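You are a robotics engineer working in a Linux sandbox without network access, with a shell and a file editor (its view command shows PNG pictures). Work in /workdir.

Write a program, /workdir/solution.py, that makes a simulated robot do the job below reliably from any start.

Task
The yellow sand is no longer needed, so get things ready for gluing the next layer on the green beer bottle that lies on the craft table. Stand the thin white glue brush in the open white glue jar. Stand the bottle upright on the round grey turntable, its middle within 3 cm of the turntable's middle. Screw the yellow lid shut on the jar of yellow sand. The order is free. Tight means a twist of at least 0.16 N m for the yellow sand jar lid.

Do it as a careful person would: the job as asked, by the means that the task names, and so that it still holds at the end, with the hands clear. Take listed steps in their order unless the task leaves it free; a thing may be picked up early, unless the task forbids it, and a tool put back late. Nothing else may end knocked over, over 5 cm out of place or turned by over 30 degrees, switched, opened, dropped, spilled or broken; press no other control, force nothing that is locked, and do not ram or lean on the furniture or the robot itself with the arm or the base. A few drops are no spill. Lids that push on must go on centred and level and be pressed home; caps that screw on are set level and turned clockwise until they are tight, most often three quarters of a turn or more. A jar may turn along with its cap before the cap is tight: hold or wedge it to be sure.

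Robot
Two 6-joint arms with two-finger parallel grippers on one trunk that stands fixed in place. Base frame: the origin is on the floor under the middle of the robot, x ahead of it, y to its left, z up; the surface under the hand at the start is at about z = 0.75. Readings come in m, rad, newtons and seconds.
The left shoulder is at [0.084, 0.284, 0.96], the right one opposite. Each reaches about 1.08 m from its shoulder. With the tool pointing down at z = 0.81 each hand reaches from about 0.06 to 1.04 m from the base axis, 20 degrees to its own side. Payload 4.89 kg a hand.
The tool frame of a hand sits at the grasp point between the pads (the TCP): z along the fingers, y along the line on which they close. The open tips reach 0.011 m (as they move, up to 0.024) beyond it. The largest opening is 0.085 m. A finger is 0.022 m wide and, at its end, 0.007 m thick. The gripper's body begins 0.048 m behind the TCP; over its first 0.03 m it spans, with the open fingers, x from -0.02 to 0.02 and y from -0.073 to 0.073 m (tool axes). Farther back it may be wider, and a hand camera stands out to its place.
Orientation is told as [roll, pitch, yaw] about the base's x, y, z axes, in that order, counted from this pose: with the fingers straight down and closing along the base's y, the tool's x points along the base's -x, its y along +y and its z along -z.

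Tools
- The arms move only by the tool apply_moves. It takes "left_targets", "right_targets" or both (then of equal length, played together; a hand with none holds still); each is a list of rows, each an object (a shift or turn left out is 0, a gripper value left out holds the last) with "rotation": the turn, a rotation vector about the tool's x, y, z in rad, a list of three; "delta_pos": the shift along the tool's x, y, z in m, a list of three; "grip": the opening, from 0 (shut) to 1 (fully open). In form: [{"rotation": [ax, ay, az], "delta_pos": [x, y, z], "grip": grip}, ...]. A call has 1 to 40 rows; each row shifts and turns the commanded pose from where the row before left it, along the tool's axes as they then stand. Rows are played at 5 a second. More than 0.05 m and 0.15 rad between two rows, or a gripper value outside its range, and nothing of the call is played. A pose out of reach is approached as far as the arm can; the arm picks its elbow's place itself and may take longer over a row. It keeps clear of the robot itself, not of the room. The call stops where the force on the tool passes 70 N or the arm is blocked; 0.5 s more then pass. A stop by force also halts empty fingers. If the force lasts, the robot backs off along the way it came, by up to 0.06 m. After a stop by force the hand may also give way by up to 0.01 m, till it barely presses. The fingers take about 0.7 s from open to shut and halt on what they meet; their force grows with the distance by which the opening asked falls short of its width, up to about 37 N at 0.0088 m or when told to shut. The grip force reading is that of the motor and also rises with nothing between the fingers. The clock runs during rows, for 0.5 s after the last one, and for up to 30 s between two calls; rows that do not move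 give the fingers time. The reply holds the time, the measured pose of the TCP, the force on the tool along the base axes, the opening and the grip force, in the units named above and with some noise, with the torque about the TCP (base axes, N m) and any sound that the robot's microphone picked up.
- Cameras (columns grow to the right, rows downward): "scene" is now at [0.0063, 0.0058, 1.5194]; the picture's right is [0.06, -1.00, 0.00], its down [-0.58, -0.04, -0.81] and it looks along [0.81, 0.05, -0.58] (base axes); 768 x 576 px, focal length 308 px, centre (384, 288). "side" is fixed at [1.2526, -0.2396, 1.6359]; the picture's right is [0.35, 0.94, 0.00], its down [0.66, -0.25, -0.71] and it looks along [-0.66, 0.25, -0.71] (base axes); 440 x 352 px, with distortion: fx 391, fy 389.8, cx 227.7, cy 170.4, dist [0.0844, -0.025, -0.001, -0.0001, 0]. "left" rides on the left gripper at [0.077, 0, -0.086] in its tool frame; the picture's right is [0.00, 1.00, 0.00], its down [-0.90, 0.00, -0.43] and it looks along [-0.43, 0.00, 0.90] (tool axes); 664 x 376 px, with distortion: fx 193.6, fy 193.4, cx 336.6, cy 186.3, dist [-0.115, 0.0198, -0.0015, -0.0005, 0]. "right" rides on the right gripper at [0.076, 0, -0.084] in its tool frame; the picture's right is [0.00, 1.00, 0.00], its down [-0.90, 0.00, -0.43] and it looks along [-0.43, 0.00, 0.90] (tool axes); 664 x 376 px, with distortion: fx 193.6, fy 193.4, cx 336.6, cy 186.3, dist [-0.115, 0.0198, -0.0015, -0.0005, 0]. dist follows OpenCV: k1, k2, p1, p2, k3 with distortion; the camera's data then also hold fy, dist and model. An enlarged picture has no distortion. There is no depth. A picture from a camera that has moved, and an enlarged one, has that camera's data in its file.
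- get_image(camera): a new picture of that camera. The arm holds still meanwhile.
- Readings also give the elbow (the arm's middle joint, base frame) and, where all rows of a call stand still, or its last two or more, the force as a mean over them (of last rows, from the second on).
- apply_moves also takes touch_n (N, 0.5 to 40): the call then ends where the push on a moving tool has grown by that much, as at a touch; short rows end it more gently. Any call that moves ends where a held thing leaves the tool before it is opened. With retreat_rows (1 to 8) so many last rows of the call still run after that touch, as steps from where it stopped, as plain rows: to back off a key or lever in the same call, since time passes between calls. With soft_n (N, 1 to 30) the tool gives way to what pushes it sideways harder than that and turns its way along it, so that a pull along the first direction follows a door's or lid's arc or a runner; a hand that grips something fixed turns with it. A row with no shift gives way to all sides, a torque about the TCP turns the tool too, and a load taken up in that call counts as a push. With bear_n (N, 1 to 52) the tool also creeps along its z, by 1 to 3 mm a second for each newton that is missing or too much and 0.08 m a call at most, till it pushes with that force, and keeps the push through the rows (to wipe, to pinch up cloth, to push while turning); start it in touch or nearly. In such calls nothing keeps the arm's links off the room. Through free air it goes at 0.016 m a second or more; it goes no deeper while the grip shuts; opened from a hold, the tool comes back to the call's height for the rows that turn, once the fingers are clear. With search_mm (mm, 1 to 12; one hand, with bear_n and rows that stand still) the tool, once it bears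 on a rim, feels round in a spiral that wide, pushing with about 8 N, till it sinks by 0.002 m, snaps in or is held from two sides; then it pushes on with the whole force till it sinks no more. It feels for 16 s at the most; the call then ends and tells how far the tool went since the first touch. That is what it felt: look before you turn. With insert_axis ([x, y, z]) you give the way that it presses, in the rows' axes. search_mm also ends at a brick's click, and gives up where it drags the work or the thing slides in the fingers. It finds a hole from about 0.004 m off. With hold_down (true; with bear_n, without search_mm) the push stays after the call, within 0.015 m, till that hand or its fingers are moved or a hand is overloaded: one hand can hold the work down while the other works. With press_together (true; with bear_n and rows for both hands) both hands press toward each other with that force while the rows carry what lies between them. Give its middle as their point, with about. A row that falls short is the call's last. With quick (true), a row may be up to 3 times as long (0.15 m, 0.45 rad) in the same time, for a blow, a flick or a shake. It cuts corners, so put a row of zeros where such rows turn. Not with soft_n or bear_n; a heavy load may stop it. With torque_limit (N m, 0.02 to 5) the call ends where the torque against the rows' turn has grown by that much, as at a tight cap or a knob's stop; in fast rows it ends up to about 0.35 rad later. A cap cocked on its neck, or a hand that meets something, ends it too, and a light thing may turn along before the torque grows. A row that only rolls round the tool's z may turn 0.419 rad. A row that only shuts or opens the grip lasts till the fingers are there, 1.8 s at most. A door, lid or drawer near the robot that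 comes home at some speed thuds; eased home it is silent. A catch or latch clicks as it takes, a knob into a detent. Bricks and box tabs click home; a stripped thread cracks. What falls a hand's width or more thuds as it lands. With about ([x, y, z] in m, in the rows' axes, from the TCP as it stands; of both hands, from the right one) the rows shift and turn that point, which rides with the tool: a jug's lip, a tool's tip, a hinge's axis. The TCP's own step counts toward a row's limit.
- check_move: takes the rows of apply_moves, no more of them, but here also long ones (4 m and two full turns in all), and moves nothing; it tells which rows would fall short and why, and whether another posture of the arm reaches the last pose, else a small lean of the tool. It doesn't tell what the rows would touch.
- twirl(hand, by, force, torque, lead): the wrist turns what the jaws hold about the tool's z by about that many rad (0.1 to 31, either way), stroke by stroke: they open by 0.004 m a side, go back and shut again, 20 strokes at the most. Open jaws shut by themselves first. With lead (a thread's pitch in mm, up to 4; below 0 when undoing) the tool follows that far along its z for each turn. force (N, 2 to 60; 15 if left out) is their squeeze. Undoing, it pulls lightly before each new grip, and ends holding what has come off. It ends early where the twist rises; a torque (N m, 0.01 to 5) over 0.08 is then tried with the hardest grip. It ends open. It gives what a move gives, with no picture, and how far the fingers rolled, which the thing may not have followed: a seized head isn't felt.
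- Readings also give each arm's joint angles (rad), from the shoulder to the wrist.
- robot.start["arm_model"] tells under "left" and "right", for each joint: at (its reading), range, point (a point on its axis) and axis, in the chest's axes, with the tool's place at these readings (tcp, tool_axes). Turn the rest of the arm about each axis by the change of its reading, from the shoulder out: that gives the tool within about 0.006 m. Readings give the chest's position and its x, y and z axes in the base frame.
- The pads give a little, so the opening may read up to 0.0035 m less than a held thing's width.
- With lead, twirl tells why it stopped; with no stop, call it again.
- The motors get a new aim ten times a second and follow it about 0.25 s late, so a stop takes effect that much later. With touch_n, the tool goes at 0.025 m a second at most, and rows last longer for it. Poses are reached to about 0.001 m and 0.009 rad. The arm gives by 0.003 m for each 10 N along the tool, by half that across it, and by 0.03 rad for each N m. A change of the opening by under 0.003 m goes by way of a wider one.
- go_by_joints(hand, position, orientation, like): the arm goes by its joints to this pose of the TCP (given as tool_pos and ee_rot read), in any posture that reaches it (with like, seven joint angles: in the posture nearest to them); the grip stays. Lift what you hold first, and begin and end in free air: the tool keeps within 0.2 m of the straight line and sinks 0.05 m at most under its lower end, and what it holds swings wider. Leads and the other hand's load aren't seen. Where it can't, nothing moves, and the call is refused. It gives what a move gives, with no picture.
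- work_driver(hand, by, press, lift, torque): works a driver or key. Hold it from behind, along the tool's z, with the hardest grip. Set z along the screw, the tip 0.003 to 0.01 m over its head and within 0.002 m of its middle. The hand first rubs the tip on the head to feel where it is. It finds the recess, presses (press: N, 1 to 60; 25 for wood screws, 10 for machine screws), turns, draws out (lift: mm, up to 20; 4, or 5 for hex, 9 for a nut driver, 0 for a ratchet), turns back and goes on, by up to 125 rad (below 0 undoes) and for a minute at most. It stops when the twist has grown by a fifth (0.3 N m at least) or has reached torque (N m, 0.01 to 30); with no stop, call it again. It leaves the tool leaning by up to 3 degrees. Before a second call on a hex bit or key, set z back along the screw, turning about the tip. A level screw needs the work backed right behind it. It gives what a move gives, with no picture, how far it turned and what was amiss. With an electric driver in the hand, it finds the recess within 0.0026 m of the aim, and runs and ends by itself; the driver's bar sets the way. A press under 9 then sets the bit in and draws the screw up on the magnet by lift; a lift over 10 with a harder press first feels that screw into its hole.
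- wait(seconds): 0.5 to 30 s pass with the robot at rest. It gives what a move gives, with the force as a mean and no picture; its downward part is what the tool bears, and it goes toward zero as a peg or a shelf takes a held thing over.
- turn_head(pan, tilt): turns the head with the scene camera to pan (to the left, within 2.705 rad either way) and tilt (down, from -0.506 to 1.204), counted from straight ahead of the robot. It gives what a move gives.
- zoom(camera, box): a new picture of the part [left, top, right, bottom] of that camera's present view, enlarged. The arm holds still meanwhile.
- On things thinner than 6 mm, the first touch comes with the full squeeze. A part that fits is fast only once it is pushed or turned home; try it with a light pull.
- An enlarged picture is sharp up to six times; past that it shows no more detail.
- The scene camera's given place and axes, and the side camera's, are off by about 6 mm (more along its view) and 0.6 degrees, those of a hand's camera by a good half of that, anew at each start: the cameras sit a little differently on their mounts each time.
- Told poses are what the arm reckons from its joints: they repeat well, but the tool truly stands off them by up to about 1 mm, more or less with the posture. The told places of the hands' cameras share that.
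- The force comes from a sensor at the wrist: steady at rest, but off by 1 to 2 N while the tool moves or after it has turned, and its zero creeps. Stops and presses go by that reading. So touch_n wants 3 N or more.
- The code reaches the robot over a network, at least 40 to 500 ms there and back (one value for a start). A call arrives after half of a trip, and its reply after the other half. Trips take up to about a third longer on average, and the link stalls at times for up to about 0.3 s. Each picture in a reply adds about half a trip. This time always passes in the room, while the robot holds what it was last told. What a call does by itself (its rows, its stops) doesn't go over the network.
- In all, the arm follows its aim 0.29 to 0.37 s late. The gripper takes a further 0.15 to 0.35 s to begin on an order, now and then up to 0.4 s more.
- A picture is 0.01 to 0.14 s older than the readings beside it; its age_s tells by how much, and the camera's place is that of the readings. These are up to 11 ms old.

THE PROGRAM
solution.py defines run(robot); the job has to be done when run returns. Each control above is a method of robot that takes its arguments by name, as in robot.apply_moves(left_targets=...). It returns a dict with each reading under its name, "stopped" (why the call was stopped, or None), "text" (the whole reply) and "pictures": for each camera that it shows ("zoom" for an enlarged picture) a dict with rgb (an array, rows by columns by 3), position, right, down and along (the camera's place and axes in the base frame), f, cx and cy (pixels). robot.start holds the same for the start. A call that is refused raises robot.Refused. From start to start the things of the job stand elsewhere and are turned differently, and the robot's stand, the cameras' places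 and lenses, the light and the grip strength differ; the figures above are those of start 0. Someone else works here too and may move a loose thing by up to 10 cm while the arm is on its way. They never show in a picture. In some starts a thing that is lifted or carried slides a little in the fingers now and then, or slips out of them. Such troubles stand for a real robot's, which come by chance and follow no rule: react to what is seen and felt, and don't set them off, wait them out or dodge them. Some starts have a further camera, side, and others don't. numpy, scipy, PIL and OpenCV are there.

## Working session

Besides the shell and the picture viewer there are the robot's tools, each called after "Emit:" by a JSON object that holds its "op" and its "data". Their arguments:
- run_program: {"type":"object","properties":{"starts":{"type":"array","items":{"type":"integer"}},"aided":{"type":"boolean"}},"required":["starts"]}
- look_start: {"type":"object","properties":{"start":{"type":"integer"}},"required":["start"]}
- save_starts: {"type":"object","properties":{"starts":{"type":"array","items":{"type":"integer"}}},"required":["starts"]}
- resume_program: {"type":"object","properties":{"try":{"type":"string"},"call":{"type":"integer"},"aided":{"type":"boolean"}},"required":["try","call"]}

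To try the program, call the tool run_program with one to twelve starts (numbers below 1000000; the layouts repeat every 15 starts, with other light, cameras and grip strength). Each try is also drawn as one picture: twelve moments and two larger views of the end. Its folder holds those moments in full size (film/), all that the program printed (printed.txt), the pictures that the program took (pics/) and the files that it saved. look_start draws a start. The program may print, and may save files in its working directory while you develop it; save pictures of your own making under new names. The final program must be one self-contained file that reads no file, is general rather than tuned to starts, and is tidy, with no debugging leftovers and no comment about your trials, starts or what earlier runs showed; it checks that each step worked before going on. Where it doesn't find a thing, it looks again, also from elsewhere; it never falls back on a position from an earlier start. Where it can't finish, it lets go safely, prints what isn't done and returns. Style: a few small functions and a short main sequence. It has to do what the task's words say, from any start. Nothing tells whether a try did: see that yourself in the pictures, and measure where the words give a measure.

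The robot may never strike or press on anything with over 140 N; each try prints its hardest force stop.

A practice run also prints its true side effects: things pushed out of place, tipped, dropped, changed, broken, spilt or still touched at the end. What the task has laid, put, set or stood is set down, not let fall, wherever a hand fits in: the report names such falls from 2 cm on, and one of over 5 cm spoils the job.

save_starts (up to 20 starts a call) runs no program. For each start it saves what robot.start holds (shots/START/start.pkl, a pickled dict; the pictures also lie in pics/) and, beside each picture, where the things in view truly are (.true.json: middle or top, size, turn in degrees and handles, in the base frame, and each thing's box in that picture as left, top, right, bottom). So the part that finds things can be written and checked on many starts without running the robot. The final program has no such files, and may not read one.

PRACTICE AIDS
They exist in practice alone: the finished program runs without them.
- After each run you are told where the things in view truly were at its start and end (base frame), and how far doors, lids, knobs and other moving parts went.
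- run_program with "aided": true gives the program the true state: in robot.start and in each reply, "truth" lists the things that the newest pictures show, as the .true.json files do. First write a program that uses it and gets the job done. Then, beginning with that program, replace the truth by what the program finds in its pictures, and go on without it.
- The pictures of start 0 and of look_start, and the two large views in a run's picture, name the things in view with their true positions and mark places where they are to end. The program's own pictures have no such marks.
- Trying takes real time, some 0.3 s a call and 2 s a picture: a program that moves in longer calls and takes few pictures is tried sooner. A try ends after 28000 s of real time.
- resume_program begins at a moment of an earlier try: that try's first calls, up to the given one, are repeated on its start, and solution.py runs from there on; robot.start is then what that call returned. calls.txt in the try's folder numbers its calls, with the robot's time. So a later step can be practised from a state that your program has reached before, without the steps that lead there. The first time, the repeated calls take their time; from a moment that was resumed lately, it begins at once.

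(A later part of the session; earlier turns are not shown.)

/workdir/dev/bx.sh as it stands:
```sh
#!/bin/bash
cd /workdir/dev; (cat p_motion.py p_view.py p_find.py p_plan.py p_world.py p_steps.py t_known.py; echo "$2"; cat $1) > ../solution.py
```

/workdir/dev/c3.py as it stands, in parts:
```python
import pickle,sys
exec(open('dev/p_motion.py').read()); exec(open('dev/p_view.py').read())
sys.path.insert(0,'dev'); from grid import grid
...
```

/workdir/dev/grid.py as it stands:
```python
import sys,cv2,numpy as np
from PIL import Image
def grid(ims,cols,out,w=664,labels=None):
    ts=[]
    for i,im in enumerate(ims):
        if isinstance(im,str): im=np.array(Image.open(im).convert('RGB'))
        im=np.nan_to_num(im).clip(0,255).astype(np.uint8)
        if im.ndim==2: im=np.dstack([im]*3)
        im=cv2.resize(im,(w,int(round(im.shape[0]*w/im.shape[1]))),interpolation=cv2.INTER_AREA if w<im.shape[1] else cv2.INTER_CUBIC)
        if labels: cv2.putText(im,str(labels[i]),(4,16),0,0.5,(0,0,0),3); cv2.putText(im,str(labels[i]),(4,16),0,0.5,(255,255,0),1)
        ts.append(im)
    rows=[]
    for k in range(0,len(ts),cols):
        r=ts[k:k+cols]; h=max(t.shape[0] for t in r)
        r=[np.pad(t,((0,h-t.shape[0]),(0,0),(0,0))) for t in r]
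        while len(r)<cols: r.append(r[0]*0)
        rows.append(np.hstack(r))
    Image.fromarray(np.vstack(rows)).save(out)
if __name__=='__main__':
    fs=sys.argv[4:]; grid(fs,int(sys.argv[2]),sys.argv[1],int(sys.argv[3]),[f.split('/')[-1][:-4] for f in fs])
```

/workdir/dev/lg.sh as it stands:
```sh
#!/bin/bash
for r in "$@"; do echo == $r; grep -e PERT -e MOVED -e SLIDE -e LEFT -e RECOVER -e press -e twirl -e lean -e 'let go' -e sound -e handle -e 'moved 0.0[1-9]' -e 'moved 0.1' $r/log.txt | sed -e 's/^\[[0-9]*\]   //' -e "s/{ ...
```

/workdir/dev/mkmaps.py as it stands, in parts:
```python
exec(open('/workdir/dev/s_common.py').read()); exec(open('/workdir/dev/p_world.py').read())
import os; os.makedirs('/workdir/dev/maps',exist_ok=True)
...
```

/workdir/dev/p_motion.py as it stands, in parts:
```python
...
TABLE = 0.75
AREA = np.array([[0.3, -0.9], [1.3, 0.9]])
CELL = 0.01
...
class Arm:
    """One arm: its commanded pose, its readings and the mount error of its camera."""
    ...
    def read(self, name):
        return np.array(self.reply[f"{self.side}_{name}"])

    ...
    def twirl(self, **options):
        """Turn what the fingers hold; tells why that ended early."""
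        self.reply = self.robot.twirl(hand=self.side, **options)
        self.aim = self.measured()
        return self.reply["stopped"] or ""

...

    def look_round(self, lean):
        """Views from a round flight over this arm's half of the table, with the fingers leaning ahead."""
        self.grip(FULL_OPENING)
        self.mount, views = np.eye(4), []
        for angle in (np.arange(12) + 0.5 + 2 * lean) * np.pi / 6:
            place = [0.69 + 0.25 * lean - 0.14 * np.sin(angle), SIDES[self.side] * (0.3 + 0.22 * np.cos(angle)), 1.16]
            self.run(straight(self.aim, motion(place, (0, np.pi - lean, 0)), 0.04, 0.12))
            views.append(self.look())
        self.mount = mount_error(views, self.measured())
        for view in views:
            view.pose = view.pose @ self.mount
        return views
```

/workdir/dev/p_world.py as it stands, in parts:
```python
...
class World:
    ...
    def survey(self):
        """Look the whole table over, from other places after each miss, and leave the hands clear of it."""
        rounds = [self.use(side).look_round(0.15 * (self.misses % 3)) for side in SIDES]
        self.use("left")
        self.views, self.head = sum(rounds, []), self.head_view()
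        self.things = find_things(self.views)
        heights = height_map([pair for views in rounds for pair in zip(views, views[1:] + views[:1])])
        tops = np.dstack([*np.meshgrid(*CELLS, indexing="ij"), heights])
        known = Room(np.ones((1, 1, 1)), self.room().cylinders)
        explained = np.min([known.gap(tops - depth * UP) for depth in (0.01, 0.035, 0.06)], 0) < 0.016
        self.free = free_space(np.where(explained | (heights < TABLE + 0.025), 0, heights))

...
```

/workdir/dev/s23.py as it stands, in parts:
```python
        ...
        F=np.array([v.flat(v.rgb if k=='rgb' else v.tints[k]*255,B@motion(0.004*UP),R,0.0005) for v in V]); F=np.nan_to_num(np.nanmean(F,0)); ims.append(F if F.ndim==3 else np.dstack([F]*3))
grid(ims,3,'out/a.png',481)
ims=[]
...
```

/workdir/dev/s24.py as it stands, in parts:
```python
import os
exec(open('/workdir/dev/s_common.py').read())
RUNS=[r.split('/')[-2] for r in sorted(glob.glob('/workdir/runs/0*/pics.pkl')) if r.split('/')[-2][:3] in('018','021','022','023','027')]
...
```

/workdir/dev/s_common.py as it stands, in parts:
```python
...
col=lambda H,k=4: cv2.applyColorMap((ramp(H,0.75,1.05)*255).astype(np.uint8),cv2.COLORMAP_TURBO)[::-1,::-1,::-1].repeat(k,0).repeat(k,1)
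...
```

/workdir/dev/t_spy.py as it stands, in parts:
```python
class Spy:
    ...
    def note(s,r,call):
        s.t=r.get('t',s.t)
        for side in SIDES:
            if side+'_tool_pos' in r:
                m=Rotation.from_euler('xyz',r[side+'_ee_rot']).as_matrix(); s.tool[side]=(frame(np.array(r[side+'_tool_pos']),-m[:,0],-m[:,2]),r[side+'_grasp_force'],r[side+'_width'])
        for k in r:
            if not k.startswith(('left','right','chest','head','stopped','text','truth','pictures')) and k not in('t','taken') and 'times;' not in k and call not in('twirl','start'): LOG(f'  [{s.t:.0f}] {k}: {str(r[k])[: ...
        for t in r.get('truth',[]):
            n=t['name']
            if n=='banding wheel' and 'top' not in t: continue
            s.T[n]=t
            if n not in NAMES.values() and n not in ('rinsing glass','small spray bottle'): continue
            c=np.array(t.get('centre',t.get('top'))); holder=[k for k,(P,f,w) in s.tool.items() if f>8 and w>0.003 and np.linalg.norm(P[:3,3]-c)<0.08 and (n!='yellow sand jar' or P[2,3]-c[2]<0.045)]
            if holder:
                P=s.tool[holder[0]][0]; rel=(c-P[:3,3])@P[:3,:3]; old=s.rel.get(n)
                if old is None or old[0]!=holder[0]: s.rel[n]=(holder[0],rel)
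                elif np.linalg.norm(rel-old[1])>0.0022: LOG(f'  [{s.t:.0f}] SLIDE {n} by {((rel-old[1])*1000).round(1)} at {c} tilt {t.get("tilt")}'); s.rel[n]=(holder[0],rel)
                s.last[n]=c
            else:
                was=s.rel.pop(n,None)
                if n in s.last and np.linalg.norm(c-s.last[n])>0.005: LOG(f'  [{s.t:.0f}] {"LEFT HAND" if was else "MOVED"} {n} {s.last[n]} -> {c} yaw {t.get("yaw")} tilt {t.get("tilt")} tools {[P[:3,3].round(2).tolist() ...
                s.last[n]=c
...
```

Emit:
{"op": "run_program", "data": {"starts": [75,76,79,83], "aided": true}}

```text
start 75: the program ran to its end; ended at 809 s after 448 calls; force stops 0; side effects: none; picture: runs/030_start75/film.png
truly, at the start (base frame, m): glue brush middle [0.693, 0.431, 0.754], turned -110.0 degrees; glue jar middle [0.578, 0.403, 0.797], turned 90.0 degrees; beer bottle middle [0.614, 0.24, 0.787], turned -148.0 degrees; banding wheel top [0.635, -0.305, 0.812], turned 90.0 degrees; yellow sand jar middle [0.873, 0.105, 0.789], turned -78.0 degrees; small spray bottle trigger middle [0.59, -0.18, 0.93], turned to -0.0 degrees (shut 0.0, open 20.0); red sand jar lid middle [0.558, -0.09, 0.826], turned 87.0 degrees; small spray bottle middle [0.56, -0.185, 0.862], turned -170.0 degrees; blue sand jar lid middle [0.55, 0.005, 0.826], turned 78.0 degrees; red sand jar middle [0.558, -0.09, 0.789], turned 87.0 degrees; blue sand jar middle [0.55, 0.005, 0.789], turned 78.0 degrees; funnel middle [0.677, -0.076, 0.791], turned -70.0 degrees; banding wheel plate middle [0.635, -0.305, 0.805], turned to -0.0 degrees (shut 0.0, open 360.0); paint bottle cap middle [0.539, 0.506, 0.862], turned 110.0 degrees; purple paint tube cap middle [0.515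, 0.486, 0.845], turned -67.0 degrees; paint bottle cap middle [0.55, 0.487, 0.85], turned 60.0 degrees
truly, at the end (base frame, m): glue brush middle [0.573, 0.417, 0.837], turned -79.0 degrees; glue jar middle [0.578, 0.403, 0.797], turned 90.0 degrees; beer bottle middle [0.621, -0.31, 0.951], turned 142.0 degrees; banding wheel top [0.635, -0.305, 0.812], turned 90.0 degrees; yellow sand jar middle [0.877, 0.106, 0.789], turned -92.0 degrees; tubes drawer middle [0.591, -0.631, 0.867], slid to 0.0 (shut 0.0, open 0.095); spares drawer middle [0.591, -0.529, 0.867], slid to 0.0 (shut 0.0, open 0.095); paint bottle cap middle [0.539, 0.506, 0.862], turned 110.0 degrees; mini drawer chest middle [0.585, -0.58, 0.835], turned 90.0 degrees; white paint tube cap middle [0.575, 0.508, 0.846], turned 108.0 degrees; paint bottle cap middle [0.55, 0.487, 0.85], turned 60.0 degrees; purple paint tube cap middle [0.515, 0.486, 0.845], turned -67.0 degrees; pink paint tube cap middle [0.565, 0.472, 0.845], turned 37.0 degrees; corks drawer middle [0.591, -0.631, 0.785], slid to 0.0 (shut 0.0, open 0.095); paint bottle middle [0.539, 0.506, 0.81], turned 110.0 degrees; white paint tube middle [0.57, 0.507, 0.801], turned 108.0 degrees
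truly, parts that move: small spray bottle trigger turns from 0 (shut) to 20 (open) degrees: -0 at the start, -0 to -0 on the way, -0 at the end; banding wheel plate turns from 0 (shut) to 360 (open) degrees: -0 at the start, -0.4 to 0.7 on the way, -0.4 at the end; tubes drawer slides from 0 (shut) to 95 (open) mm: 0 at the start, 0 to 0 on the way, 0 at the end; spares drawer slides from 0 (shut) to 95 (open) mm: 0 at the start, 0 to 0 on the way, 0 at the end; corks drawer slides from 0 (shut) to 95 (open) mm: 0 at the start, 0 to 0 on the way, 0 at the end; sticks drawer slides from 0 (shut) to 95 (open) mm: 0 at the start, 0 to 0 on the way, 0 at the end; dial turns from 0 (shut) to 355 (open) degrees: 0 at the start, 0 to 0 on the way, 0 at the end; kitchen scale tare button slides from 0 (shut) to 2 (open) mm: -0 at the start, -0 to -0 on the way, -0 at the end
Trouble: the lid is no longer where it was
The job is done.

start 76: the program ran to its end; ended at 926 s after 554 calls; force stops 0; side effects: none; picture: runs/030_start76/film.png
truly, at the start (base frame, m): glue brush middle [0.643, 0.381, 0.754], turned -110.0 degrees; glue jar middle [0.528, 0.353, 0.797], turned 90.0 degrees; beer bottle middle [0.564, 0.19, 0.787], turned -148.0 degrees; banding wheel top [0.585, -0.355, 0.812], turned 90.0 degrees; yellow sand jar middle [0.913, -0.067, 0.789], turned 44.0 degrees; small spray bottle trigger middle [0.54, -0.23, 0.93], turned to -0.0 degrees (shut 0.0, open 20.0); small spray bottle middle [0.51, -0.235, 0.862], turned -170.0 degrees; red sand jar lid middle [0.508, -0.14, 0.826], turned 87.0 degrees; banding wheel plate middle [0.585, -0.355, 0.805], turned to -0.0 degrees (shut 0.0, open 360.0); red sand jar middle [0.508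, -0.14, 0.789], turned 87.0 degrees; pink paint tube cap middle [0.515, 0.422, 0.845], turned 37.0 degrees; blue sand jar lid middle [0.5, -0.045, 0.826], turned 78.0 degrees; paint bottle cap middle [0.5, 0.437, 0.85], turned 60.0 degrees; paint bottle cap middle [0.489, 0.456, 0.862], turned 110.0 degrees; funnel middle [0.627, -0.126, 0.791], turned -70.0 degrees; purple paint tube cap middle [0.465, 0.436, 0.845], turned -67.0 degrees
truly, at the end (base frame, m): glue brush middle [0.524, 0.352, 0.845], turned 146.0 degrees; glue jar middle [0.528, 0.353, 0.797], turned 90.0 degrees; beer bottle middle [0.58, -0.355, 0.951], turned 124.0 degrees; banding wheel top [0.585, -0.355, 0.812], turned 90.0 degrees; yellow sand jar middle [0.913, -0.064, 0.789], turned 28.0 degrees; tubes drawer middle [0.541, -0.681, 0.867], slid to 0.0 (shut 0.0, open 0.095); spares drawer middle [0.541, -0.579, 0.867], slid to 0.0 (shut 0.0, open 0.095); mini drawer chest middle [0.535, -0.63, 0.835], turned 90.0 degrees; paint bottle cap middle [0.489, 0.456, 0.862], turned 110.0 degrees; white paint tube cap middle [0.525, 0.458, 0.846], turned 108.0 degrees; paint bottle cap middle [0.5, 0.437, 0.85], turned 60.0 degrees; corks drawer middle [0.541, -0.681, 0.785], slid to 0.0 (shut 0.0, open 0.095); purple paint tube cap middle [0.465, 0.436, 0.845], turned -67.0 degrees; sticks drawer middle [0.541, -0.579, 0.785], slid to 0.0 (shut 0.0, open 0.095); pink paint tube cap middle [0.515, 0.422, 0.845], turned 37.0 degrees; glue stick middle [0.495, -0.485, 0.798], turned 90.0 degrees
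truly, parts that move: small spray bottle trigger turns from 0 (shut) to 20 (open) degrees: -0 at the start, -0 to -0 on the way, -0 at the end; banding wheel plate turns from 0 (shut) to 360 (open) degrees: -0 at the start, -0.1 to -0 on the way, -0.1 at the end; tubes drawer slides from 0 (shut) to 95 (open) mm: 0 at the start, 0 to 0 on the way, 0 at the end; spares drawer slides from 0 (shut) to 95 (open) mm: 0 at the start, 0 to 0 on the way, 0 at the end; corks drawer slides from 0 (shut) to 95 (open) mm: 0 at the start, 0 to 0 on the way, 0 at the end; sticks drawer slides from 0 (shut) to 95 (open) mm: 0 at the start, 0 to 0 on the way, 0 at the end; dial turns from 0 (shut) to 355 (open) degrees: 0 at the start, 0 to 0 on the way, 0 at the end; kitchen scale tare button slides from 0 (shut) to 2 (open) mm: -0 at the start, -0 to -0 on the way, -0 at the end
Trouble: the sand jar is no longer where it was
Trouble: no arm can take the bottle to its place
Trouble: the brush is no longer where it was
Trouble: no arm can take the brush to its place
The job is done.

start 79: the program ran to its end; ended at 740 s after 429 calls; force stops 0; side effects: none; picture: runs/030_start79/film.png
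truly, at the start (base frame, m): glue brush middle [0.643, 0.381, 0.754], turned -110.0 degrees; glue jar middle [0.528, 0.353, 0.797], turned 90.0 degrees; beer bottle middle [0.564, 0.19, 0.787], turned -148.0 degrees; banding wheel top [0.585, -0.355, 0.812], turned 90.0 degrees; yellow sand jar middle [0.774, 0.086, 0.789], turned 179.0 degrees; small spray bottle trigger middle [0.54, -0.23, 0.93], turned to -0.0 degrees (shut 0.0, open 20.0); paint bottle cap middle [0.489, 0.456, 0.862], turned 110.0 degrees; paint bottle cap middle [0.5, 0.437, 0.85], turned 60.0 degrees; pink paint tube cap middle [0.515, 0.422, 0.845], turned 37.0 degrees; white paint tube cap middle [0.525, 0.458, 0.846], turned 108.0 degrees; purple paint tube cap middle [0.465, 0.436, 0.845], turned -67.0 degrees; red sand jar lid middle [0.508, -0.14, 0.826], turned 87.0 degrees; blue sand jar lid middle [0.5, -0.045, 0.826], turned 78.0 degrees; pink paint tube middle [0.512, 0.426, 0.8], turned 37.0 degrees; white paint tube middle [0.52, 0.457, 0.801], turned 108.0 degrees; paint bottle middle [0.489, 0.456, 0.81], turned 110.0 degrees
truly, at the end (base frame, m): glue brush middle [0.527, 0.367, 0.837], turned -88.0 degrees; glue jar middle [0.528, 0.353, 0.797], turned 90.0 degrees; beer bottle middle [0.587, -0.353, 0.951], turned 124.0 degrees; banding wheel top [0.585, -0.355, 0.812], turned 90.0 degrees; yellow sand jar middle [0.774, 0.087, 0.789], turned 163.0 degrees; spares drawer middle [0.541, -0.579, 0.867], slid to 0.0 (shut 0.0, open 0.095); mini drawer chest middle [0.535, -0.63, 0.835], turned 90.0 degrees; paint bottle cap middle [0.489, 0.456, 0.862], turned 110.0 degrees; white paint tube cap middle [0.525, 0.458, 0.846], turned 108.0 degrees; paint bottle cap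 middle [0.5, 0.437, 0.85], turned 60.0 degrees; corks drawer middle [0.541, -0.681, 0.785], slid to 0.0 (shut 0.0, open 0.095); purple paint tube cap middle [0.465, 0.436, 0.845], turned -67.0 degrees; sticks drawer middle [0.541, -0.579, 0.785], slid to 0.0 (shut 0.0, open 0.095); glue stick middle [0.495, -0.485, 0.798], turned 90.0 degrees; paint bottle middle [0.489, 0.456, 0.81], turned 110.0 degrees
truly, parts that move: small spray bottle trigger turns from 0 (shut) to 20 (open) degrees: -0 at the start, -0 to -0 on the way, -0 at the end; spares drawer slides from 0 (shut) to 95 (open) mm: 0 at the start, 0 to 0 on the way, 0 at the end; corks drawer slides from 0 (shut) to 95 (open) mm: 0 at the start, 0 to 0 on the way, 0 at the end; sticks drawer slides from 0 (shut) to 95 (open) mm: 0 at the start, 0 to 0 on the way, 0 at the end; dial turns from 0 (shut) to 355 (open) degrees: 0 at the start, 0 to 0 on the way, 0 at the end; banding wheel plate turns from 0 (shut) to 360 (open) degrees: -0 at the start, -0.1 to -0 on the way, -0.1 at the end; tubes drawer slides from 0 (shut) to 95 (open) mm: 0 at the start, 0 to 0 on the way, 0 at the end; kitchen scale tare button slides from 0 (shut) to 2 (open) mm: -0 at the start, -0 to -0 on the way, -0 at the end
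Trouble: the right hand was stopped (stopped in row 4 (right hand): the arm was blocked (forearm on something outside); the commanded pose is now the measured one)
Trouble: the brush is not to be seen
The job is done.

start 83: the program ran to its end; ended at 929 s after 442 calls; force stops 0; side effects: none; picture: runs/030_start83/film.png
truly, at the start (base frame, m): glue brush middle [0.693, 0.381, 0.754], turned -110.0 degrees; glue jar middle [0.578, 0.353, 0.797], turned 90.0 degrees; beer bottle middle [0.614, 0.19, 0.787], turned -148.0 degrees; banding wheel top [0.635, -0.355, 0.812], turned 90.0 degrees; yellow sand jar middle [0.937, -0.073, 0.789], turned -139.0 degrees; small spray bottle trigger middle [0.59, -0.23, 0.93], turned to -0.0 degrees (shut 0.0, open 20.0); red sand jar lid middle [0.558, -0.14, 0.826], turned 87.0 degrees; small spray bottle middle [0.56, -0.235, 0.862], turned -170.0 degrees; paint bottle cap middle [0.539, 0.456, 0.862], turned 110.0 degrees; paint bottle cap middle [0.55, 0.437, 0.85], turned 60.0 degrees; pink paint tube cap middle [0.565, 0.422, 0.845], turned 37.0 degrees; purple paint tube cap middle [0.515, 0.436, 0.845], turned -67.0 degrees; blue sand jar lid middle [0.55, -0.045, 0.826], turned 78.0 degrees; white paint tube cap middle [0.575, 0.458, 0.846], turned 108.0 degrees; red sand jar middle [0.558, -0.14, 0.789], turned 87.0 degrees; pink paint tube middle [0.562, 0.426, 0.8], turned 37.0 degrees
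truly, at the end (base frame, m): glue brush middle [0.577, 0.35, 0.846], turned -99.0 degrees; glue jar middle [0.578, 0.353, 0.797], turned 90.0 degrees; beer bottle middle [0.63, -0.356, 0.951], turned 140.0 degrees; banding wheel top [0.635, -0.355, 0.812], turned 85.0 degrees; yellow sand jar middle [0.936, -0.071, 0.789], turned -153.0 degrees; spares drawer middle [0.591, -0.579, 0.867], slid to 0.0 (shut 0.0, open 0.095); mini drawer chest middle [0.585, -0.63, 0.835], turned 90.0 degrees; paint bottle cap middle [0.539, 0.456, 0.862], turned 110.0 degrees; white paint tube cap middle [0.575, 0.458, 0.846], turned 108.0 degrees; paint bottle cap middle [0.55, 0.437, 0.85], turned 60.0 degrees; purple paint tube cap middle [0.515, 0.436, 0.845], turned -67.0 degrees; pink paint tube cap middle [0.565, 0.422, 0.845], turned 37.0 degrees; sticks drawer middle [0.591, -0.579, 0.785], slid to 0.0 (shut 0.0, open 0.095); glue stick middle [0.545, -0.485, 0.798], turned 90.0 degrees; white paint tube middle [0.57, 0.457, 0.801], turned 108.0 degrees; paint bottle middle [0.539, 0.456, 0.81], turned 110.0 degrees
truly, parts that move: small spray bottle trigger turns from 0 (shut) to 20 (open) degrees: -0 at the start, -0 to -0 on the way, -0 at the end; spares drawer slides from 0 (shut) to 95 (open) mm: 0 at the start, 0 to 0 on the way, 0 at the end; sticks drawer slides from 0 (shut) to 95 (open) mm: 0 at the start, 0 to 0 on the way, 0 at the end; dial turns from 0 (shut) to 355 (open) degrees: 0 at the start, 0 to 0 on the way, 0 at the end; banding wheel plate turns from 0 (shut) to 360 (open) degrees: -0 at the start, -4.9 to -0 on the way, -4.9 at the end; tubes drawer slides from 0 (shut) to 95 (open) mm: 0 at the start, 0 to 0 on the way, 0 at the end; kitchen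 scale tare button slides from 0 (shut) to 2 (open) mm: -0 at the start, -0 to -0 on the way, -0 at the end; corks drawer slides from 0 (shut) to 95 (open) mm: 0 at the start, 0 to 0 on the way, 0 at the end
Trouble: no arm can take the lid to its place
The job is done.
```

```bash
cd /workdir && dev/lg.sh runs/030_start75 runs/030_start76 runs/030_start79 runs/030_start83 | cut -c1-210; grep -e fits -e SURVEY -e plan runs/030_start79/log.txt | sed -e 's/  */ /g' | cut -c1-220
```

```text
== runs/030_start75
[0] PERT misses 2
[62] PERT lid [0.061 0.051 0. ]
[62] PERT sand jar [-0.089 0.009 0. ]
[98] RECOVER the lid is no longer where it was ['run', 'shut_jar', 'put_lid_on', 'take', 'approach', 'inspect', 'find_near']
[225] press True [0.377 1.496]
[225] let go lid [-0.8 -0.7 1. ]a0.1t0 foot z 0.824
[301] SLIDE yellow sand jar by [ 0.4 -0.6 -2.1] at [0.615 0.098 1.098] tilt 1
[301] SLIDE yellow sand jar lid by [ 3.2 0.2 -0.6] at [0.616 0.099 1.135] tilt 1
[301] twirl rose to the torque asked for', 't': 300.6, 'fingers rolled': 4.451, 'strokes': 3}
[344] let go sand jar [-5.1 -0.7 2. ]a0.1t1 foot z 0.752
[401] PERT bottle [ 0.027 -0.078 0. ]
[401] PERT turntable [-0.028 0.001 0. ]
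[426] inspect bottle moved 0.089 ['33', 's37', 's20'] [-3.7 4.3 1. ]a0.5t90
[492] lean 2.658 0.244 true 0
[498] lean 0.0 0.241 true 3
[506] let go bottle [0.8 1. 5.2]a0.2t2 foot z 0.818
[507] LEFT HAND beer bottle [ 0.607 -0.302 0.952] -> [ 0.615 -0.298 0.951] yaw 149.0 tilt 0 tools [[0.52, 0.66, 1.2], [0.61, -0.3, 0.94]]
[587] inspect bottle moved 0.012 ['24', 's45', 's45'] [7.5 2.7 0. ]a0.0t0
[604] lean -4.174 0.276 true 0
[609] lean 2.969 0.273 true 4
[615] lean -2.817 0.258 true 1
[624] let go bottle [3.9 1.3 0.5]a0.0t4 foot z 0.814
[627] MOVED beer bottle [ 0.63 -0.306 0.953] -> [ 0.621 -0.31 0.951] yaw 142.0 tilt 0 tools [[0.52, 0.66, 1.2], [0.59, -0.32, 0.96]]
[683] PERT brush [0. 0.072 0. ]
[683] PERT glue jar [-0.085 -0.014 0. ]
[704] inspect brush moved 0.075 48 [-1.1 -1. 0. ]a0.0t1
[734] inspect glue jar moved 0.082 25 [-2. -0.9 -0.5]a0.0t0
[750] let go brush [ 0.6 -0.8 -0.4]a0.4t89 foot z 0.753
[751] LEFT HAND glue brush [0.576 0.402 0.845] -> [0.574 0.417 0.844] yaw -78.0 tilt 80 tools [[0.58, 0.38, 0.89], [0.52, -0.66, 1.2]]
[753] MOVED glue brush [0.574 0.417 0.844] -> [0.573 0.417 0.837] yaw -79.0 tilt 64 tools [[0.59, 0.34, 0.92], [0.52, -0.66, 1.2]]
[809] handle True 0.517
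== runs/030_start76
[0] PERT misses 2
[59] PERT lid [0.037 0.049 0. ]
[59] PERT sand jar [0.091 0.009 0. ]
[99] inspect lid moved 0.06 56 [1.3 2.6 0.5]a0.0t0
[137] RECOVER the sand jar is no longer where it was ['run', 'shut_jar', 'put_lid_on', 'sight_goal', 'inspect', 'find_near']
[149] let go lid [ 1.2 0.6 -0.3]a0.1t0 foot z 0.75
[257] press True [0.329 1.219]
[257] let go lid [0.8 1.2 0.7]a0.2t0 foot z 0.824
[338] SLIDE yellow sand jar lid by [3.2 0.2 0.4] at [0.62 0.1 1.135] tilt 2
[338] twirl rose to the torque asked for', 't': 338.4, 'fingers rolled': 4.503, 'strokes': 3}
[378] SLIDE yellow sand jar by [-0.1 2.1 1. ] at [ 0.912 -0.065 0.828] tilt 3
[382] let go sand jar [-0. -0.4 1.1]a0.2t3 foot z 0.752
[436] PERT bottle [ 0.009 -0.086 0. ]
[436] PERT turntable [-0.028 0.003 0. ]
[456] RECOVER no arm can take the bottle to its place ['run', 'stand_bottle', 'take', 'approach', 'plan_transfer']
[584] SLIDE beer bottle by [ 3.8 0. -0.3] at [ 0.581 -0.353 0.996] tilt 3
[586] lean -5.381 0.268 true 3
[591] lean 3.977 0.274 true 3
[596] lean -3.665 0.264 true 1
[605] let go bottle [0.4 0.3 5.1]a0.2t2 foot z 0.818
[720] let go brush [ 0.5 0.2 -1.7]a0.3t89 foot z 0.752
[773] PERT brush [-0.057 -0.001 0. ]
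[773] PERT glue jar [-0.06 -0.056 0. ]
[773] handle False 0.09
[796] RECOVER the brush is no longer where it was ['run', 'stand_brush', 'take', 'approach', 'inspect', 'find_near']
[862] handle False 0.236
[862] RECOVER no arm can take the brush to its place ['run', 'stand_brush', 'take', 'approach', 'plan_transfer']
[926] handle True 0.403
== runs/030_start79
[0] PERT misses 2
[59] PERT lid [ 0.055 -0.05 0. ]
[59] PERT sand jar [0.084 0.024 0. ]
[92] inspect lid moved 0.072 62 [-2.7 0.2 0.5]a0.0t0
[109] inspect sand jar moved 0.083 35 [0.2 0.8 0. ]a0.0t0
[126] press True [0.017 0.899]
[126] let go lid [-1.5 1.6 0.4]a0.1t0 foot z 0.824
[171] the right forearm leant on something, up to 9 N: 
[174] the right forearm leant on something, up to 84 N: 
[174] hardest press of base, trunk or arm so far: 84 N
[174] MOVED small spray bottle [ 0.51 -0.235 0.862] -> [ 0.532 -0.217 0.865] yaw -172.0 tilt 14 tools [[0.62, 0.1, 1.14], [0.61, 0.09, 1.11]]
[174] RECOVER the right hand was stopped (stopped in row 4 (right hand): the arm was blocked (forearm on something outside); the commanded pose is now the measured one) [
[175] the right forearm leant on something, up to 22 N: 
[175] hardest press of base, trunk or arm so far: 84 N
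[177] the right forearm leant on something, up to 16 N: 
[177] hardest press of base, trunk or arm so far: 84 N
[177] MOVED small spray bottle [ 0.532 -0.217 0.865] -> [ 0.509 -0.234 0.863] yaw -172.0 tilt 1 tools [[0.62, 0.1, 1.14], [0.57, 0.06, 1.11]]
[184] hardest press of base, trunk or arm so far: 84 N
[185] hardest press of base, trunk or arm so far: 84 N
[194] hardest press of base, trunk or arm so far: 84 N
[197] hardest press of base, trunk or arm so far: 84 N
[197] let go sand jar [ 0.9 -2.1 0.3]a0.1t0 foot z 0.75
[199] hardest press of base, trunk or arm so far: 84 N
[201] hardest press of base, trunk or arm so far: 84 N
[202] hardest press of base, trunk or arm so far: 84 N
[206] hardest press of base, trunk or arm so far: 84 N
[207] hardest press of base, trunk or arm so far: 84 N
[208] hardest press of base, trunk or arm so far: 84 N
[210] hardest press of base, trunk or arm so far: 84 N
[211] hardest press of base, trunk or arm so far: 84 N
[213] hardest press of base, trunk or arm so far: 84 N
[214] hardest press of base, trunk or arm so far: 84 N
[216] hardest press of base, trunk or arm so far: 84 N
[217] hardest press of base, trunk or arm so far: 84 N
[218] hardest press of base, trunk or arm so far: 84 N
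[220] hardest press of base, trunk or arm so far: 84 N
[221] hardest press of base, trunk or arm so far: 84 N
[225] hardest press of base, trunk or arm so far: 84 N
[226] hardest press of base, trunk or arm so far: 84 N
[228] hardest press of base, trunk or arm so far: 84 N
[230] hardest press of base, trunk or arm so far: 84 N
[231] hardest press of base, trunk or arm so far: 84 N
[233] hardest press of base, trunk or arm so far: 84 N
[235] hardest press of base, trunk or arm so far: 84 N
[236] hardest press of base, trunk or arm so far: 84 N
[239] hardest press of base, trunk or arm so far: 84 N
[240] hardest press of base, trunk or arm so far: 84 N
[242] hardest press of base, trunk or arm so far: 84 N
[243] hardest press of base, trunk or arm so far: 84 N
[246] hardest press of base, trunk or arm so far: 84 N
[247] hardest press of base, trunk or arm so far: 84 N
[252] hardest press of base, trunk or arm so far: 84 N
[253] hardest press of base, trunk or arm so far: 84 N
[253] PERT bottle [-0.047 -0.045 0. ]
[253] PERT turntable [-0.028 -0.004 0. ]
[277] hardest press of base, trunk or arm so far: 84 N
[283] hardest press of base, trunk or arm so far: 84 N
[284] hardest press of base, trunk or arm so far: 84 N
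[288] hardest press of base, trunk or arm so far: 84 N
[289] hardest press of base, trunk or arm so far: 84 N
[291] hardest press of base, trunk or arm so far: 84 N
[299] hardest press of base, trunk or arm so far: 84 N
[300] hardest press of base, trunk or arm so far: 84 N
[306] hardest press of base, trunk or arm so far: 84 N
[309] hardest press of base, trunk or arm so far: 84 N
[311] hardest press of base, trunk or arm so far: 84 N
[312] hardest press of base, trunk or arm so far: 84 N
[314] hardest press of base, trunk or arm so far: 84 N
[320] hardest press of base, trunk or arm so far: 84 N
[322] hardest press of base, trunk or arm so far: 84 N
[342] SLIDE yellow sand jar by [ 1.2 -0. -1.9] at [0.622 0.099 1.098] tilt 2
[342] SLIDE yellow sand jar lid by [ 4. -0.4 0.3] at [0.624 0.099 1.135] tilt 2
[342] twirl rose to the torque asked for', 't': 342.2, 'hardest press of base, trunk or arm so far': '84 N', 'stops so far': 1, 'fingers rolled': 4.52, 'strokes': 3}
[343] hardest press of base, trunk or arm so far: 84 N
[344] hardest press of base, trunk or arm so far: 84 N
[346] hardest press of base, trunk or arm so far: 84 N
[350] hardest press of base, trunk or arm so far: 84 N
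[354] hardest press of base, trunk or arm so far: 84 N
[356] hardest press of base, trunk or arm so far: 84 N
[357] hardest press of base, trunk or arm so far: 84 N
[359] hardest press of base, trunk or arm so far: 84 N
[365] hardest press of base, trunk or arm so far: 84 N
[370] hardest press of base, trunk or arm so far: 84 N
[372] hardest press of base, trunk or arm so far: 84 N
[375] hardest press of base, trunk or arm so far: 84 N
[375] let go sand jar [-1.5 -0.5 0.5]a0.2t2 foot z 0.752
[376] hardest press of base, trunk or arm so far: 84 N
[378] hardest press of base, trunk or arm so far: 84 N
[380] hardest press of base, trunk or arm so far: 84 N
[383] hardest press of base, trunk or arm so far: 84 N
[385] hardest press of base, trunk or arm so far: 84 N
[386] hardest press of base, trunk or arm so far: 84 N
[388] hardest press of base, trunk or arm so far: 84 N
[389] hardest press of base, trunk or arm so far: 84 N
[390] hardest press of base, trunk or arm so far: 84 N
[392] hardest press of base, trunk or arm so far: 84 N
[393] hardest press of base, trunk or arm so far: 84 N
[395] hardest press of base, trunk or arm so far: 84 N
[396] hardest press of base, trunk or arm so far: 84 N
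[398] hardest press of base, trunk or arm so far: 84 N
[399] hardest press of base, trunk or arm so far: 84 N
[403] hardest press of base, trunk or arm so far: 84 N
[404] hardest press of base, trunk or arm so far: 84 N
[406] hardest press of base, trunk or arm so far: 84 N
[408] hardest press of base, trunk or arm so far: 84 N
[409] hardest press of base, trunk or arm so far: 84 N
[411] hardest press of base, trunk or arm so far: 84 N
[412] hardest press of base, trunk or arm so far: 84 N
[414] hardest press of base, trunk or arm so far: 84 N
[415] hardest press of base, trunk or arm so far: 84 N
[417] hardest press of base, trunk or arm so far: 84 N
[419] hardest press of base, trunk or arm so far: 84 N
[421] hardest press of base, trunk or arm so far: 84 N
[422] hardest press of base, trunk or arm so far: 84 N
[424] hardest press of base, trunk or arm so far: 84 N
[427] hardest press of base, trunk or arm so far: 84 N
[428] hardest press of base, trunk or arm so far: 84 N
[447] hardest press of base, trunk or arm so far: 84 N
[456] hardest press of base, trunk or arm so far: 84 N
[477] hardest press of base, trunk or arm so far: 84 N
[481] hardest press of base, trunk or arm so far: 84 N
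[482] hardest press of base, trunk or arm so far: 84 N
[484] hardest press of base, trunk or arm so far: 84 N
[493] hardest press of base, trunk or arm so far: 84 N
[497] hardest press of base, trunk or arm so far: 84 N
[497] SLIDE beer bottle by [-1.2 -1.3 -1.3] at [ 0.587 -0.353 0.998] tilt 1
[498] hardest press of base, trunk or arm so far: 84 N
[498] lean -1.838 0.269 true 1
[503] hardest press of base, trunk or arm so far: 84 N
[505] hardest press of base, trunk or arm so far: 84 N
[507] hardest press of base, trunk or arm so far: 84 N
[507] let go bottle [-1.9 -0.1 2.9]a0.3t1 foot z 0.816
[508] hardest press of base, trunk or arm so far: 84 N
[510] hardest press of base, trunk or arm so far: 84 N
[515] hardest press of base, trunk or arm so far: 84 N
[516] hardest press of base, trunk or arm so far: 84 N
[518] hardest press of base, trunk or arm so far: 84 N
[520] hardest press of base, trunk or arm so far: 84 N
[521] hardest press of base, trunk or arm so far: 84 N
[523] hardest press of base, trunk or arm so far: 84 N
[525] hardest press of base, trunk or arm so far: 84 N
[527] hardest press of base, trunk or arm so far: 84 N
[529] hardest press of base, trunk or arm so far: 84 N
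[530] hardest press of base, trunk or arm so far: 84 N
[532] hardest press of base, trunk or arm so far: 84 N
[534] hardest press of base, trunk or arm so far: 84 N
[536] hardest press of base, trunk or arm so far: 84 N
[537] hardest press of base, trunk or arm so far: 84 N
[542] hardest press of base, trunk or arm so far: 84 N
[542] hardest press of base, trunk or arm so far: 84 N
[544] hardest press of base, trunk or arm so far: 84 N
[546] hardest press of base, trunk or arm so far: 84 N
[548] hardest press of base, trunk or arm so far: 84 N
[549] hardest press of base, trunk or arm so far: 84 N
[550] hardest press of base, trunk or arm so far: 84 N
[552] hardest press of base, trunk or arm so far: 84 N
[553] hardest press of base, trunk or arm so far: 84 N
[554] hardest press of base, trunk or arm so far: 84 N
[556] hardest press of base, trunk or arm so far: 84 N
[558] hardest press of base, trunk or arm so far: 84 N
[560] hardest press of base, trunk or arm so far: 84 N
[562] hardest press of base, trunk or arm so far: 84 N
[566] hardest press of base, trunk or arm so far: 84 N
[567] hardest press of base, trunk or arm so far: 84 N
[582] hardest press of base, trunk or arm so far: 84 N
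[587] hardest press of base, trunk or arm so far: 84 N
[593] hardest press of base, trunk or arm so far: 84 N
[596] hardest press of base, trunk or arm so far: 84 N
[598] hardest press of base, trunk or arm so far: 84 N
[600] hardest press of base, trunk or arm so far: 84 N
[608] hardest press of base, trunk or arm so far: 84 N
[610] hardest press of base, trunk or arm so far: 84 N
[615] hardest press of base, trunk or arm so far: 84 N
[620] hardest press of base, trunk or arm so far: 84 N
[622] hardest press of base, trunk or arm so far: 84 N
[622] let go brush [-0. -0.2 -2.6]a0.1t89 foot z 0.751
[624] hardest press of base, trunk or arm so far: 84 N
[624] LEFT HAND glue brush [0.527 0.348 0.845] -> [0.525 0.364 0.844] yaw -84.0 tilt 78 tools [[0.53, 0.33, 0.89], [0.52, -0.66, 1.2]]
[625] hardest press of base, trunk or arm so far: 84 N
[625] MOVED glue brush [0.525 0.364 0.844] -> [0.527 0.367 0.837] yaw -88.0 tilt 64 tools [[0.53, 0.29, 0.92], [0.52, -0.66, 1.2]]
[627] hardest press of base, trunk or arm so far: 84 N
[631] hardest press of base, trunk or arm so far: 84 N
[633] hardest press of base, trunk or arm so far: 84 N
[634] hardest press of base, trunk or arm so far: 84 N
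[636] hardest press of base, trunk or arm so far: 84 N
[637] hardest press of base, trunk or arm so far: 84 N
[638] hardest press of base, trunk or arm so far: 84 N
[640] hardest press of base, trunk or arm so far: 84 N
[641] hardest press of base, trunk or arm so far: 84 N
[643] hardest press of base, trunk or arm so far: 84 N
[644] hardest press of base, trunk or arm so far: 84 N
[646] hardest press of base, trunk or arm so far: 84 N
[647] hardest press of base, trunk or arm so far: 84 N
[651] hardest press of base, trunk or arm so far: 84 N
[652] hardest press of base, trunk or arm so far: 84 N
[655] hardest press of base, trunk or arm so far: 84 N
[656] hardest press of base, trunk or arm so far: 84 N
[658] hardest press of base, trunk or arm so far: 84 N
[659] hardest press of base, trunk or arm so far: 84 N
[661] hardest press of base, trunk or arm so far: 84 N
[662] hardest press of base, trunk or arm so far: 84 N
[664] hardest press of base, trunk or arm so far: 84 N
[666] hardest press of base, trunk or arm so far: 84 N
[667] hardest press of base, trunk or arm so far: 84 N
[669] hardest press of base, trunk or arm so far: 84 N
[670] hardest press of base, trunk or arm so far: 84 N
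[672] hardest press of base, trunk or arm so far: 84 N
[675] hardest press of base, trunk or arm so far: 84 N
[676] hardest press of base, trunk or arm so far: 84 N
[676] PERT glue jar [0.062 0.019 0. ]
[676] handle False 0.1
[676] RECOVER the brush is not to be seen ['run', 'stand_brush', 'take', 'approach', 'pose']
[695] hardest press of base, trunk or arm so far: 84 N
[697] hardest press of base, trunk or arm so far: 84 N
[699] hardest press of base, trunk or arm so far: 84 N
[700] hardest press of base, trunk or arm so far: 84 N
[702] hardest press of base, trunk or arm so far: 84 N
[703] hardest press of base, trunk or arm so far: 84 N
[704] hardest press of base, trunk or arm so far: 84 N
[705] hardest press of base, trunk or arm so far: 84 N
[707] hardest press of base, trunk or arm so far: 84 N
[708] hardest press of base, trunk or arm so far: 84 N
[710] hardest press of base, trunk or arm so far: 84 N
[711] hardest press of base, trunk or arm so far: 84 N
[713] hardest press of base, trunk or arm so far: 84 N
[716] hardest press of base, trunk or arm so far: 84 N
[717] hardest press of base, trunk or arm so far: 84 N
[720] hardest press of base, trunk or arm so far: 84 N
[721] hardest press of base, trunk or arm so far: 84 N
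[722] hardest press of base, trunk or arm so far: 84 N
[724] hardest press of base, trunk or arm so far: 84 N
[726] hardest press of base, trunk or arm so far: 84 N
[727] hardest press of base, trunk or arm so far: 84 N
[728] hardest press of base, trunk or arm so far: 84 N
[730] hardest press of base, trunk or arm so far: 84 N
[731] hardest press of base, trunk or arm so far: 84 N
[732] hardest press of base, trunk or arm so far: 84 N
[734] hardest press of base, trunk or arm so far: 84 N
[735] hardest press of base, trunk or arm so far: 84 N
[739] hardest press of base, trunk or arm so far: 84 N
[740] hardest press of base, trunk or arm so far: 84 N
[740] handle True 0.338
== runs/030_start83
[0] PERT misses 2
[79] PERT lid [-0.014 0.051 0. ]
[79] PERT sand jar [-0.014 0.061 0. ]
[111] inspect lid moved 0.056 88 [-0.2 -1. 0.5]a0.0t0
[111] RECOVER no arm can take the lid to its place ['run', 'shut_jar', 'put_lid_on', 'take', 'approach', 'plan_transfer']
[240] press True [-0.891 -0.358]
[240] let go lid [ 0.3 -0.1 -0.9]a0.2t0 foot z 0.823
[331] SLIDE yellow sand jar lid by [ 3. 0.1 -1.2] at [ 0.619 -0.099 1.135] tilt 0
[331] twirl rose to the torque asked for', 't': 330.6, 'fingers rolled': 4.503, 'strokes': 3}
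[368] let go sand jar [-0.1 -1.3 2. ]a0.2t0 foot z 0.752
[446] PERT bottle [ 0.016 -0.086 0. ]
[446] PERT turntable [-0.027 0.006 0. ]
[473] inspect bottle moved 0.099 ['39', 's41', 's4'] [-3.6 6.3 1. ]a0.1t90
[556] lean -2.424 0.267 true 0
[563] lean 0.0 0.288 true 2
[573] let go bottle [-0.6 0.2 3.6]a0.1t2 foot z 0.817
[574] LEFT HAND beer bottle [ 0.61 -0.348 0.952] -> [ 0.605 -0.348 0.951] yaw 147.0 tilt 0 tools [[0.52, 0.66, 1.2], [0.61, -0.35, 0.94]]
[683] lean -2.643 0.277 true 0
[689] lean 1.367 0.272 true 3
[700] let go bottle [ 4.6 1.7 -0.5]a0.1t1 foot z 0.812
[777] PERT brush [-0.002 0.054 0. ]
[777] PERT glue jar [-0.085 -0.032 0. ]
[798] inspect brush moved 0.056 50 [-1.1 -2.1 0. ]a0.5t1
[837] inspect glue jar moved 0.091 21 [-0.4 -0.6 -0.5]a0.0t0
[854] let go brush [ 0.3 -0.3 -1. ]a0.3t89 foot z 0.752
[928] handle True 0.418
[59] fits turntable=53 glue jar=22 open jar=25 capped jar=7 lid=46 lying bottle=41 standing bottle=19 lying brush=29
[59] SURVEY lying bottle [-2.8 -4.2 1. ]a0.0t90 | glue jar [ 3. 0. -0.5]a0.0t0 | open jar [80.6 23.2 0. ]a0.0t0 | lying brush [-3. -1. 0.]a0.5t1 | lid [ 49.7 -49.4 0.5]a0.0t0 | turntable [1.5 3. 0. ]a0.0tNone
[59] plan lid right [1] 0.055 0.057
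[92] plan lid right [1] 0.038 0.057
[129] plan sand jar left [0] 0.05 0.046
[253] fits turntable=61 glue jar=31 open jar=5 capped jar=31 lid=10 lying bottle=49 standing bottle=11 lying brush=26
[253] SURVEY lying brush [-1.6 -1.5 0. ]a0.0t1 | glue jar [ 3. -1. -0.5]a0.0t0 | capped jar [-3.5 -1.5 0. ]a0.0t0 | lying bottle [-49.5 -47.1 1. ]a1.0t90 | turntable [-26.3 -0.5 0. ]a0.0tNone
[253] plan sand jar left [0] 0.017 0.016
[428] fits turntable=61 glue jar=30 open jar=5 capped jar=30 lid=12 lying bottle=50 standing bottle=11 lying brush=26
[428] SURVEY lying brush [-1.6 -1.5 0. ]a0.5t1 | capped jar [-6. 1. 0.]a0.0t0 | glue jar [ 1.5 -2.5 -0.5]a0.0t0 | lying bottle [-2.2 -2.1 1. ]a1.0t90 | turntable [1.5 3. 0. ]a0.0tNone
[428] plan bottle right [0] 0.019 0.024
[567] fits turntable=55 glue jar=30 open jar=3 capped jar=31 lid=12 lying bottle=19 standing bottle=29 lying brush=25
[567] SURVEY lying brush [-1.6 -1.5 0. ]a0.5t1 | standing bottle [1. 1. 0.]a0.0t0 | glue jar [ 3. -1. -0.5]a0.0t0 | capped jar [-4.5 -0.5 0. ]a0.0t0 | turntable [1.5 3. 0. ]a0.0tNone
[567] plan brush left [0] 0.029 0.061
[676] fits turntable=55 glue jar=31 open jar=3 capped jar=30 lid=10 lying bottle=19 standing bottle=28 lying brush=14
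[676] SURVEY standing bottle [ 2.5 -0.5 0. ]a0.0t0 | capped jar [-4.5 -0.5 0. ]a0.0t0 | glue jar [63.1 16.8 -0.5]a0.0t0 | turntable [1.5 1.5 0. ]a0.0tNone
[740] fits turntable=57 glue jar=33 open jar=7 capped jar=29 lid=9 lying bottle=20 standing bottle=29 lying brush=17
[740] SURVEY capped jar [-6. 1. 0.]a0.0t0 | standing bottle [2.5 8.5 0. ]a0.0t0 | glue jar [-6. -5.5 -0.5]a0.0t0 | turntable [1.5 3. 0. ]a0.0tNone
```

```bash
cd /workdir && sed -i "s/and 'times;' not in k/and 'times;' not in k and 'so far' not in k/" dev/t_spy.py && python - <<'E'
exec(open('/workdir/dev/s_common.py').read())
ims=[]
for f in ('030_start79/free1','030_start79/free2','030_start79/free5','030_start75/free1'):
    F=np.load(f'/workdir/runs/{f}.npy').astype(float); H=TABLE+CELL*(F<=0).sum(-1); ims.append(col(H,3))
    d=(0.51,-0.235) if '79' in f else (0.56,-0.185); i,j=np.rint((np.array(d)-AREA[0])/CELL).astype(int); print(f,H[i-4:i+5,j-4:j+5].max())
grid(ims,2,'out/a.png',540)
# spray bottle top in all first/late straight surveys
for f in sorted(glob.glob('/workdir/runs/02[1-7]_*/free*.npy')):
    F=np.load(f).astype(float); H=TABLE+CELL*(F<=0).sum(-1); print(f[14:-4].replace('start','').replace('/free',':'),round(H[15:36,55:80].max(),2),end=' | ')
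E
grep -n -i -e twirl runs/030_start75/calls.txt
```

```text
030_start79/free1 0.75
030_start79/free2 0.98
030_start79/free5 0.99
030_start75/free1 0.98
021_1:1 0.99 | 021_1:2 0.99 | 021_1:3 0.99 | 021_1:4 0.99 | 022_45:1 0.99 | 022_45:2 0.99 | 022_45:3 0.99 | 022_45:4 0.99 | 022_45:5 0.99 | 022_49:1 0.99 | 022_49:2 0.99 | 022_49:3 0.99 | 022_49:4 0.99 | 022_49:5 0.99 | 022_54:1 0.99 | 022_54:2 0.99 | 022_54:3 0.99 | 022_54:4 0.99 | 022_57:1 0.99 | 022_57:2 0.99 | 022_57:3 0.98 | 022_57:4 0.98 | 022_57:5 0.99 | 023_13:1 0.98 | 023_13:2 0.99 | 023_13:3 0.99 | 023_13:4 0.98 | 023_13:5 0.99 | 023_13:6 0.98 | 023_62:1 0.99 | 023_62:2 0.99 | 023_62:3 0.99 | 023_62:4 0.99 | 023_63:1 0.99 | 023_63:2 0.99 | 023_63:3 0.99 | 023_63:4 0.99 | 023_66:1 0.99 | 023_66:2 0.99 | 023_66:3 0.99 | 023_66:4 0.99 | 023_67:1 0.99 | 023_67:2 0.99 | 023_67:3 0.99 | 023_67:4 0.99 | 023_68:1 0.99 | 023_68:2 0.99 | 023_68:3 0.99 | 023_68:4 0.99 | 023_68:5 0.99 | 027_13:1 0.99 | 027_13:2 0.99 | 027_13:3 0.99 | 027_13:4 0.99 | 027_69:1 0.99 | 027_69:2 0.99 | 027_69:3 0.99 | 027_69:4 0.99 | 027_69:5 0.99 | 027_70:1 0.99 | 027_70:2 0.99 | 027_70:3 0.99 | 027_70:4 0.98 | 027_71:1 0.99 | 027_71:2 0.99 | 027_71:3 0.99 | 027_71:4 0.99 | 027_71:5 0.99 | 027_71:6 0.99 | 027_72:1 0.98 | 027_72:2 0.98 | 027_72:3 0.98 | 027_72:4 0.98 | 027_74:1 0.99 | 027_74:2 0.99 | 027_74:3 0.99 | 027_74:4 0.99 | 150:150 300.6 s twirl
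```

View /workdir/out/a.png

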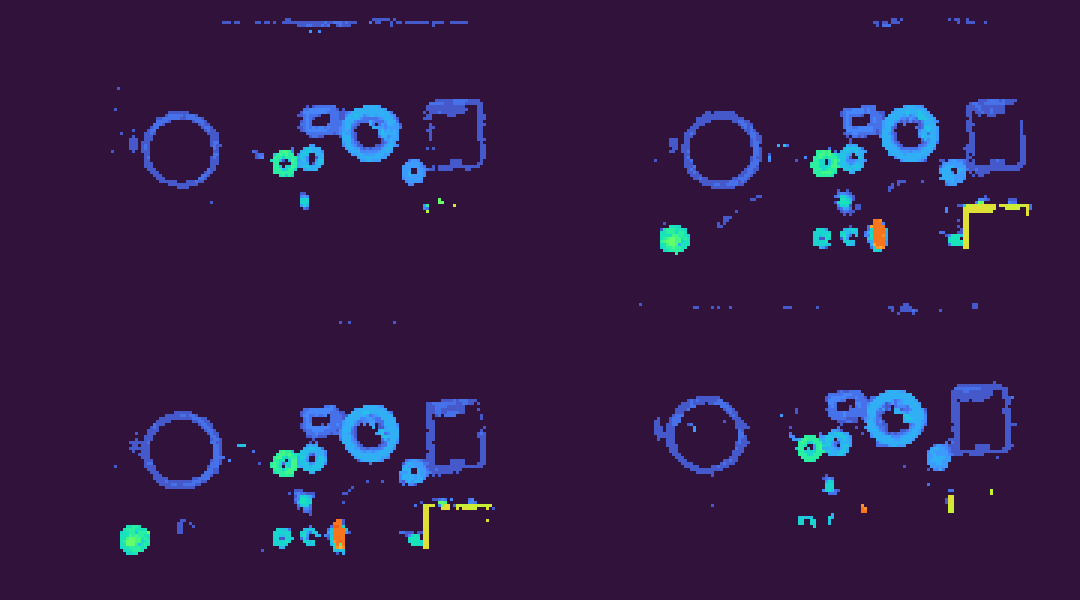

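```bash
cd /workdir && python - <<'E'
p='dev/p_motion.py'; s=open(p).read()
def rep(a,b,n=1):
    global s
    assert s.count(a)==n,(a,s.count(a)); s=s.replace(a,b)
rep('''    def look_round(self, lean):
        """Views from a round flight over this arm's half of the table, with the fingers leaning ahead."""''','''    def look_round(self, course):
        """Views from a round flight over this arm's half of the table, on course 0, 1 or 2."""''')
rep('(np.arange(12) + 0.5 + 2 * lean)','(np.arange(12) + 0.5 + course / 3)')
rep('0.69 + 0.25 * lean - 0.14','0.69 - 0.025 * course - 0.14')
rep('(0, np.pi - lean, 0)','(0, np.pi, 0)')
open(p,'w').write(s)
p='dev/p_world.py'; s=open(p).read()
rep('look_round(0.15 * (self.misses % 3))','look_round(self.misses % 3)')
open(p,'w').write(s)
E
cat > dev/t_x5.py <<'E'
def run(robot):
    a=Arm(robot,'left'); b=Arm(robot,'right'); np.set_printoptions(precision=3,suppress=True)
    def S(tag):
        T={t['name']:t for t in a.reply['truth']}; L,J=T['yellow sand jar lid'],T['yellow sand jar']
        print(tag,a.reply['t'],'lid',L['centre'],L['yaw'],'jar',J['centre'],J['yaw'],J['tilt'],a.reply['stopped'],a.reply.get('fingers rolled'),'helper',a.reply['right_width'],a.reply['right_grasp_force'],'M',a.reply['left_torque'],a.reply['right_torque'])
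    S('start')
    for by in BY:
        r=a.twirl(by=by,force=FORCE,torque=TQ,lead=3.6); S(by)
        if r: break
E
dev/bx.sh t_x5.py "BY=[1.2,1.2,1.2,1.2,1.2];FORCE=30;TQ=0.27"
```

```text
(no output)
```

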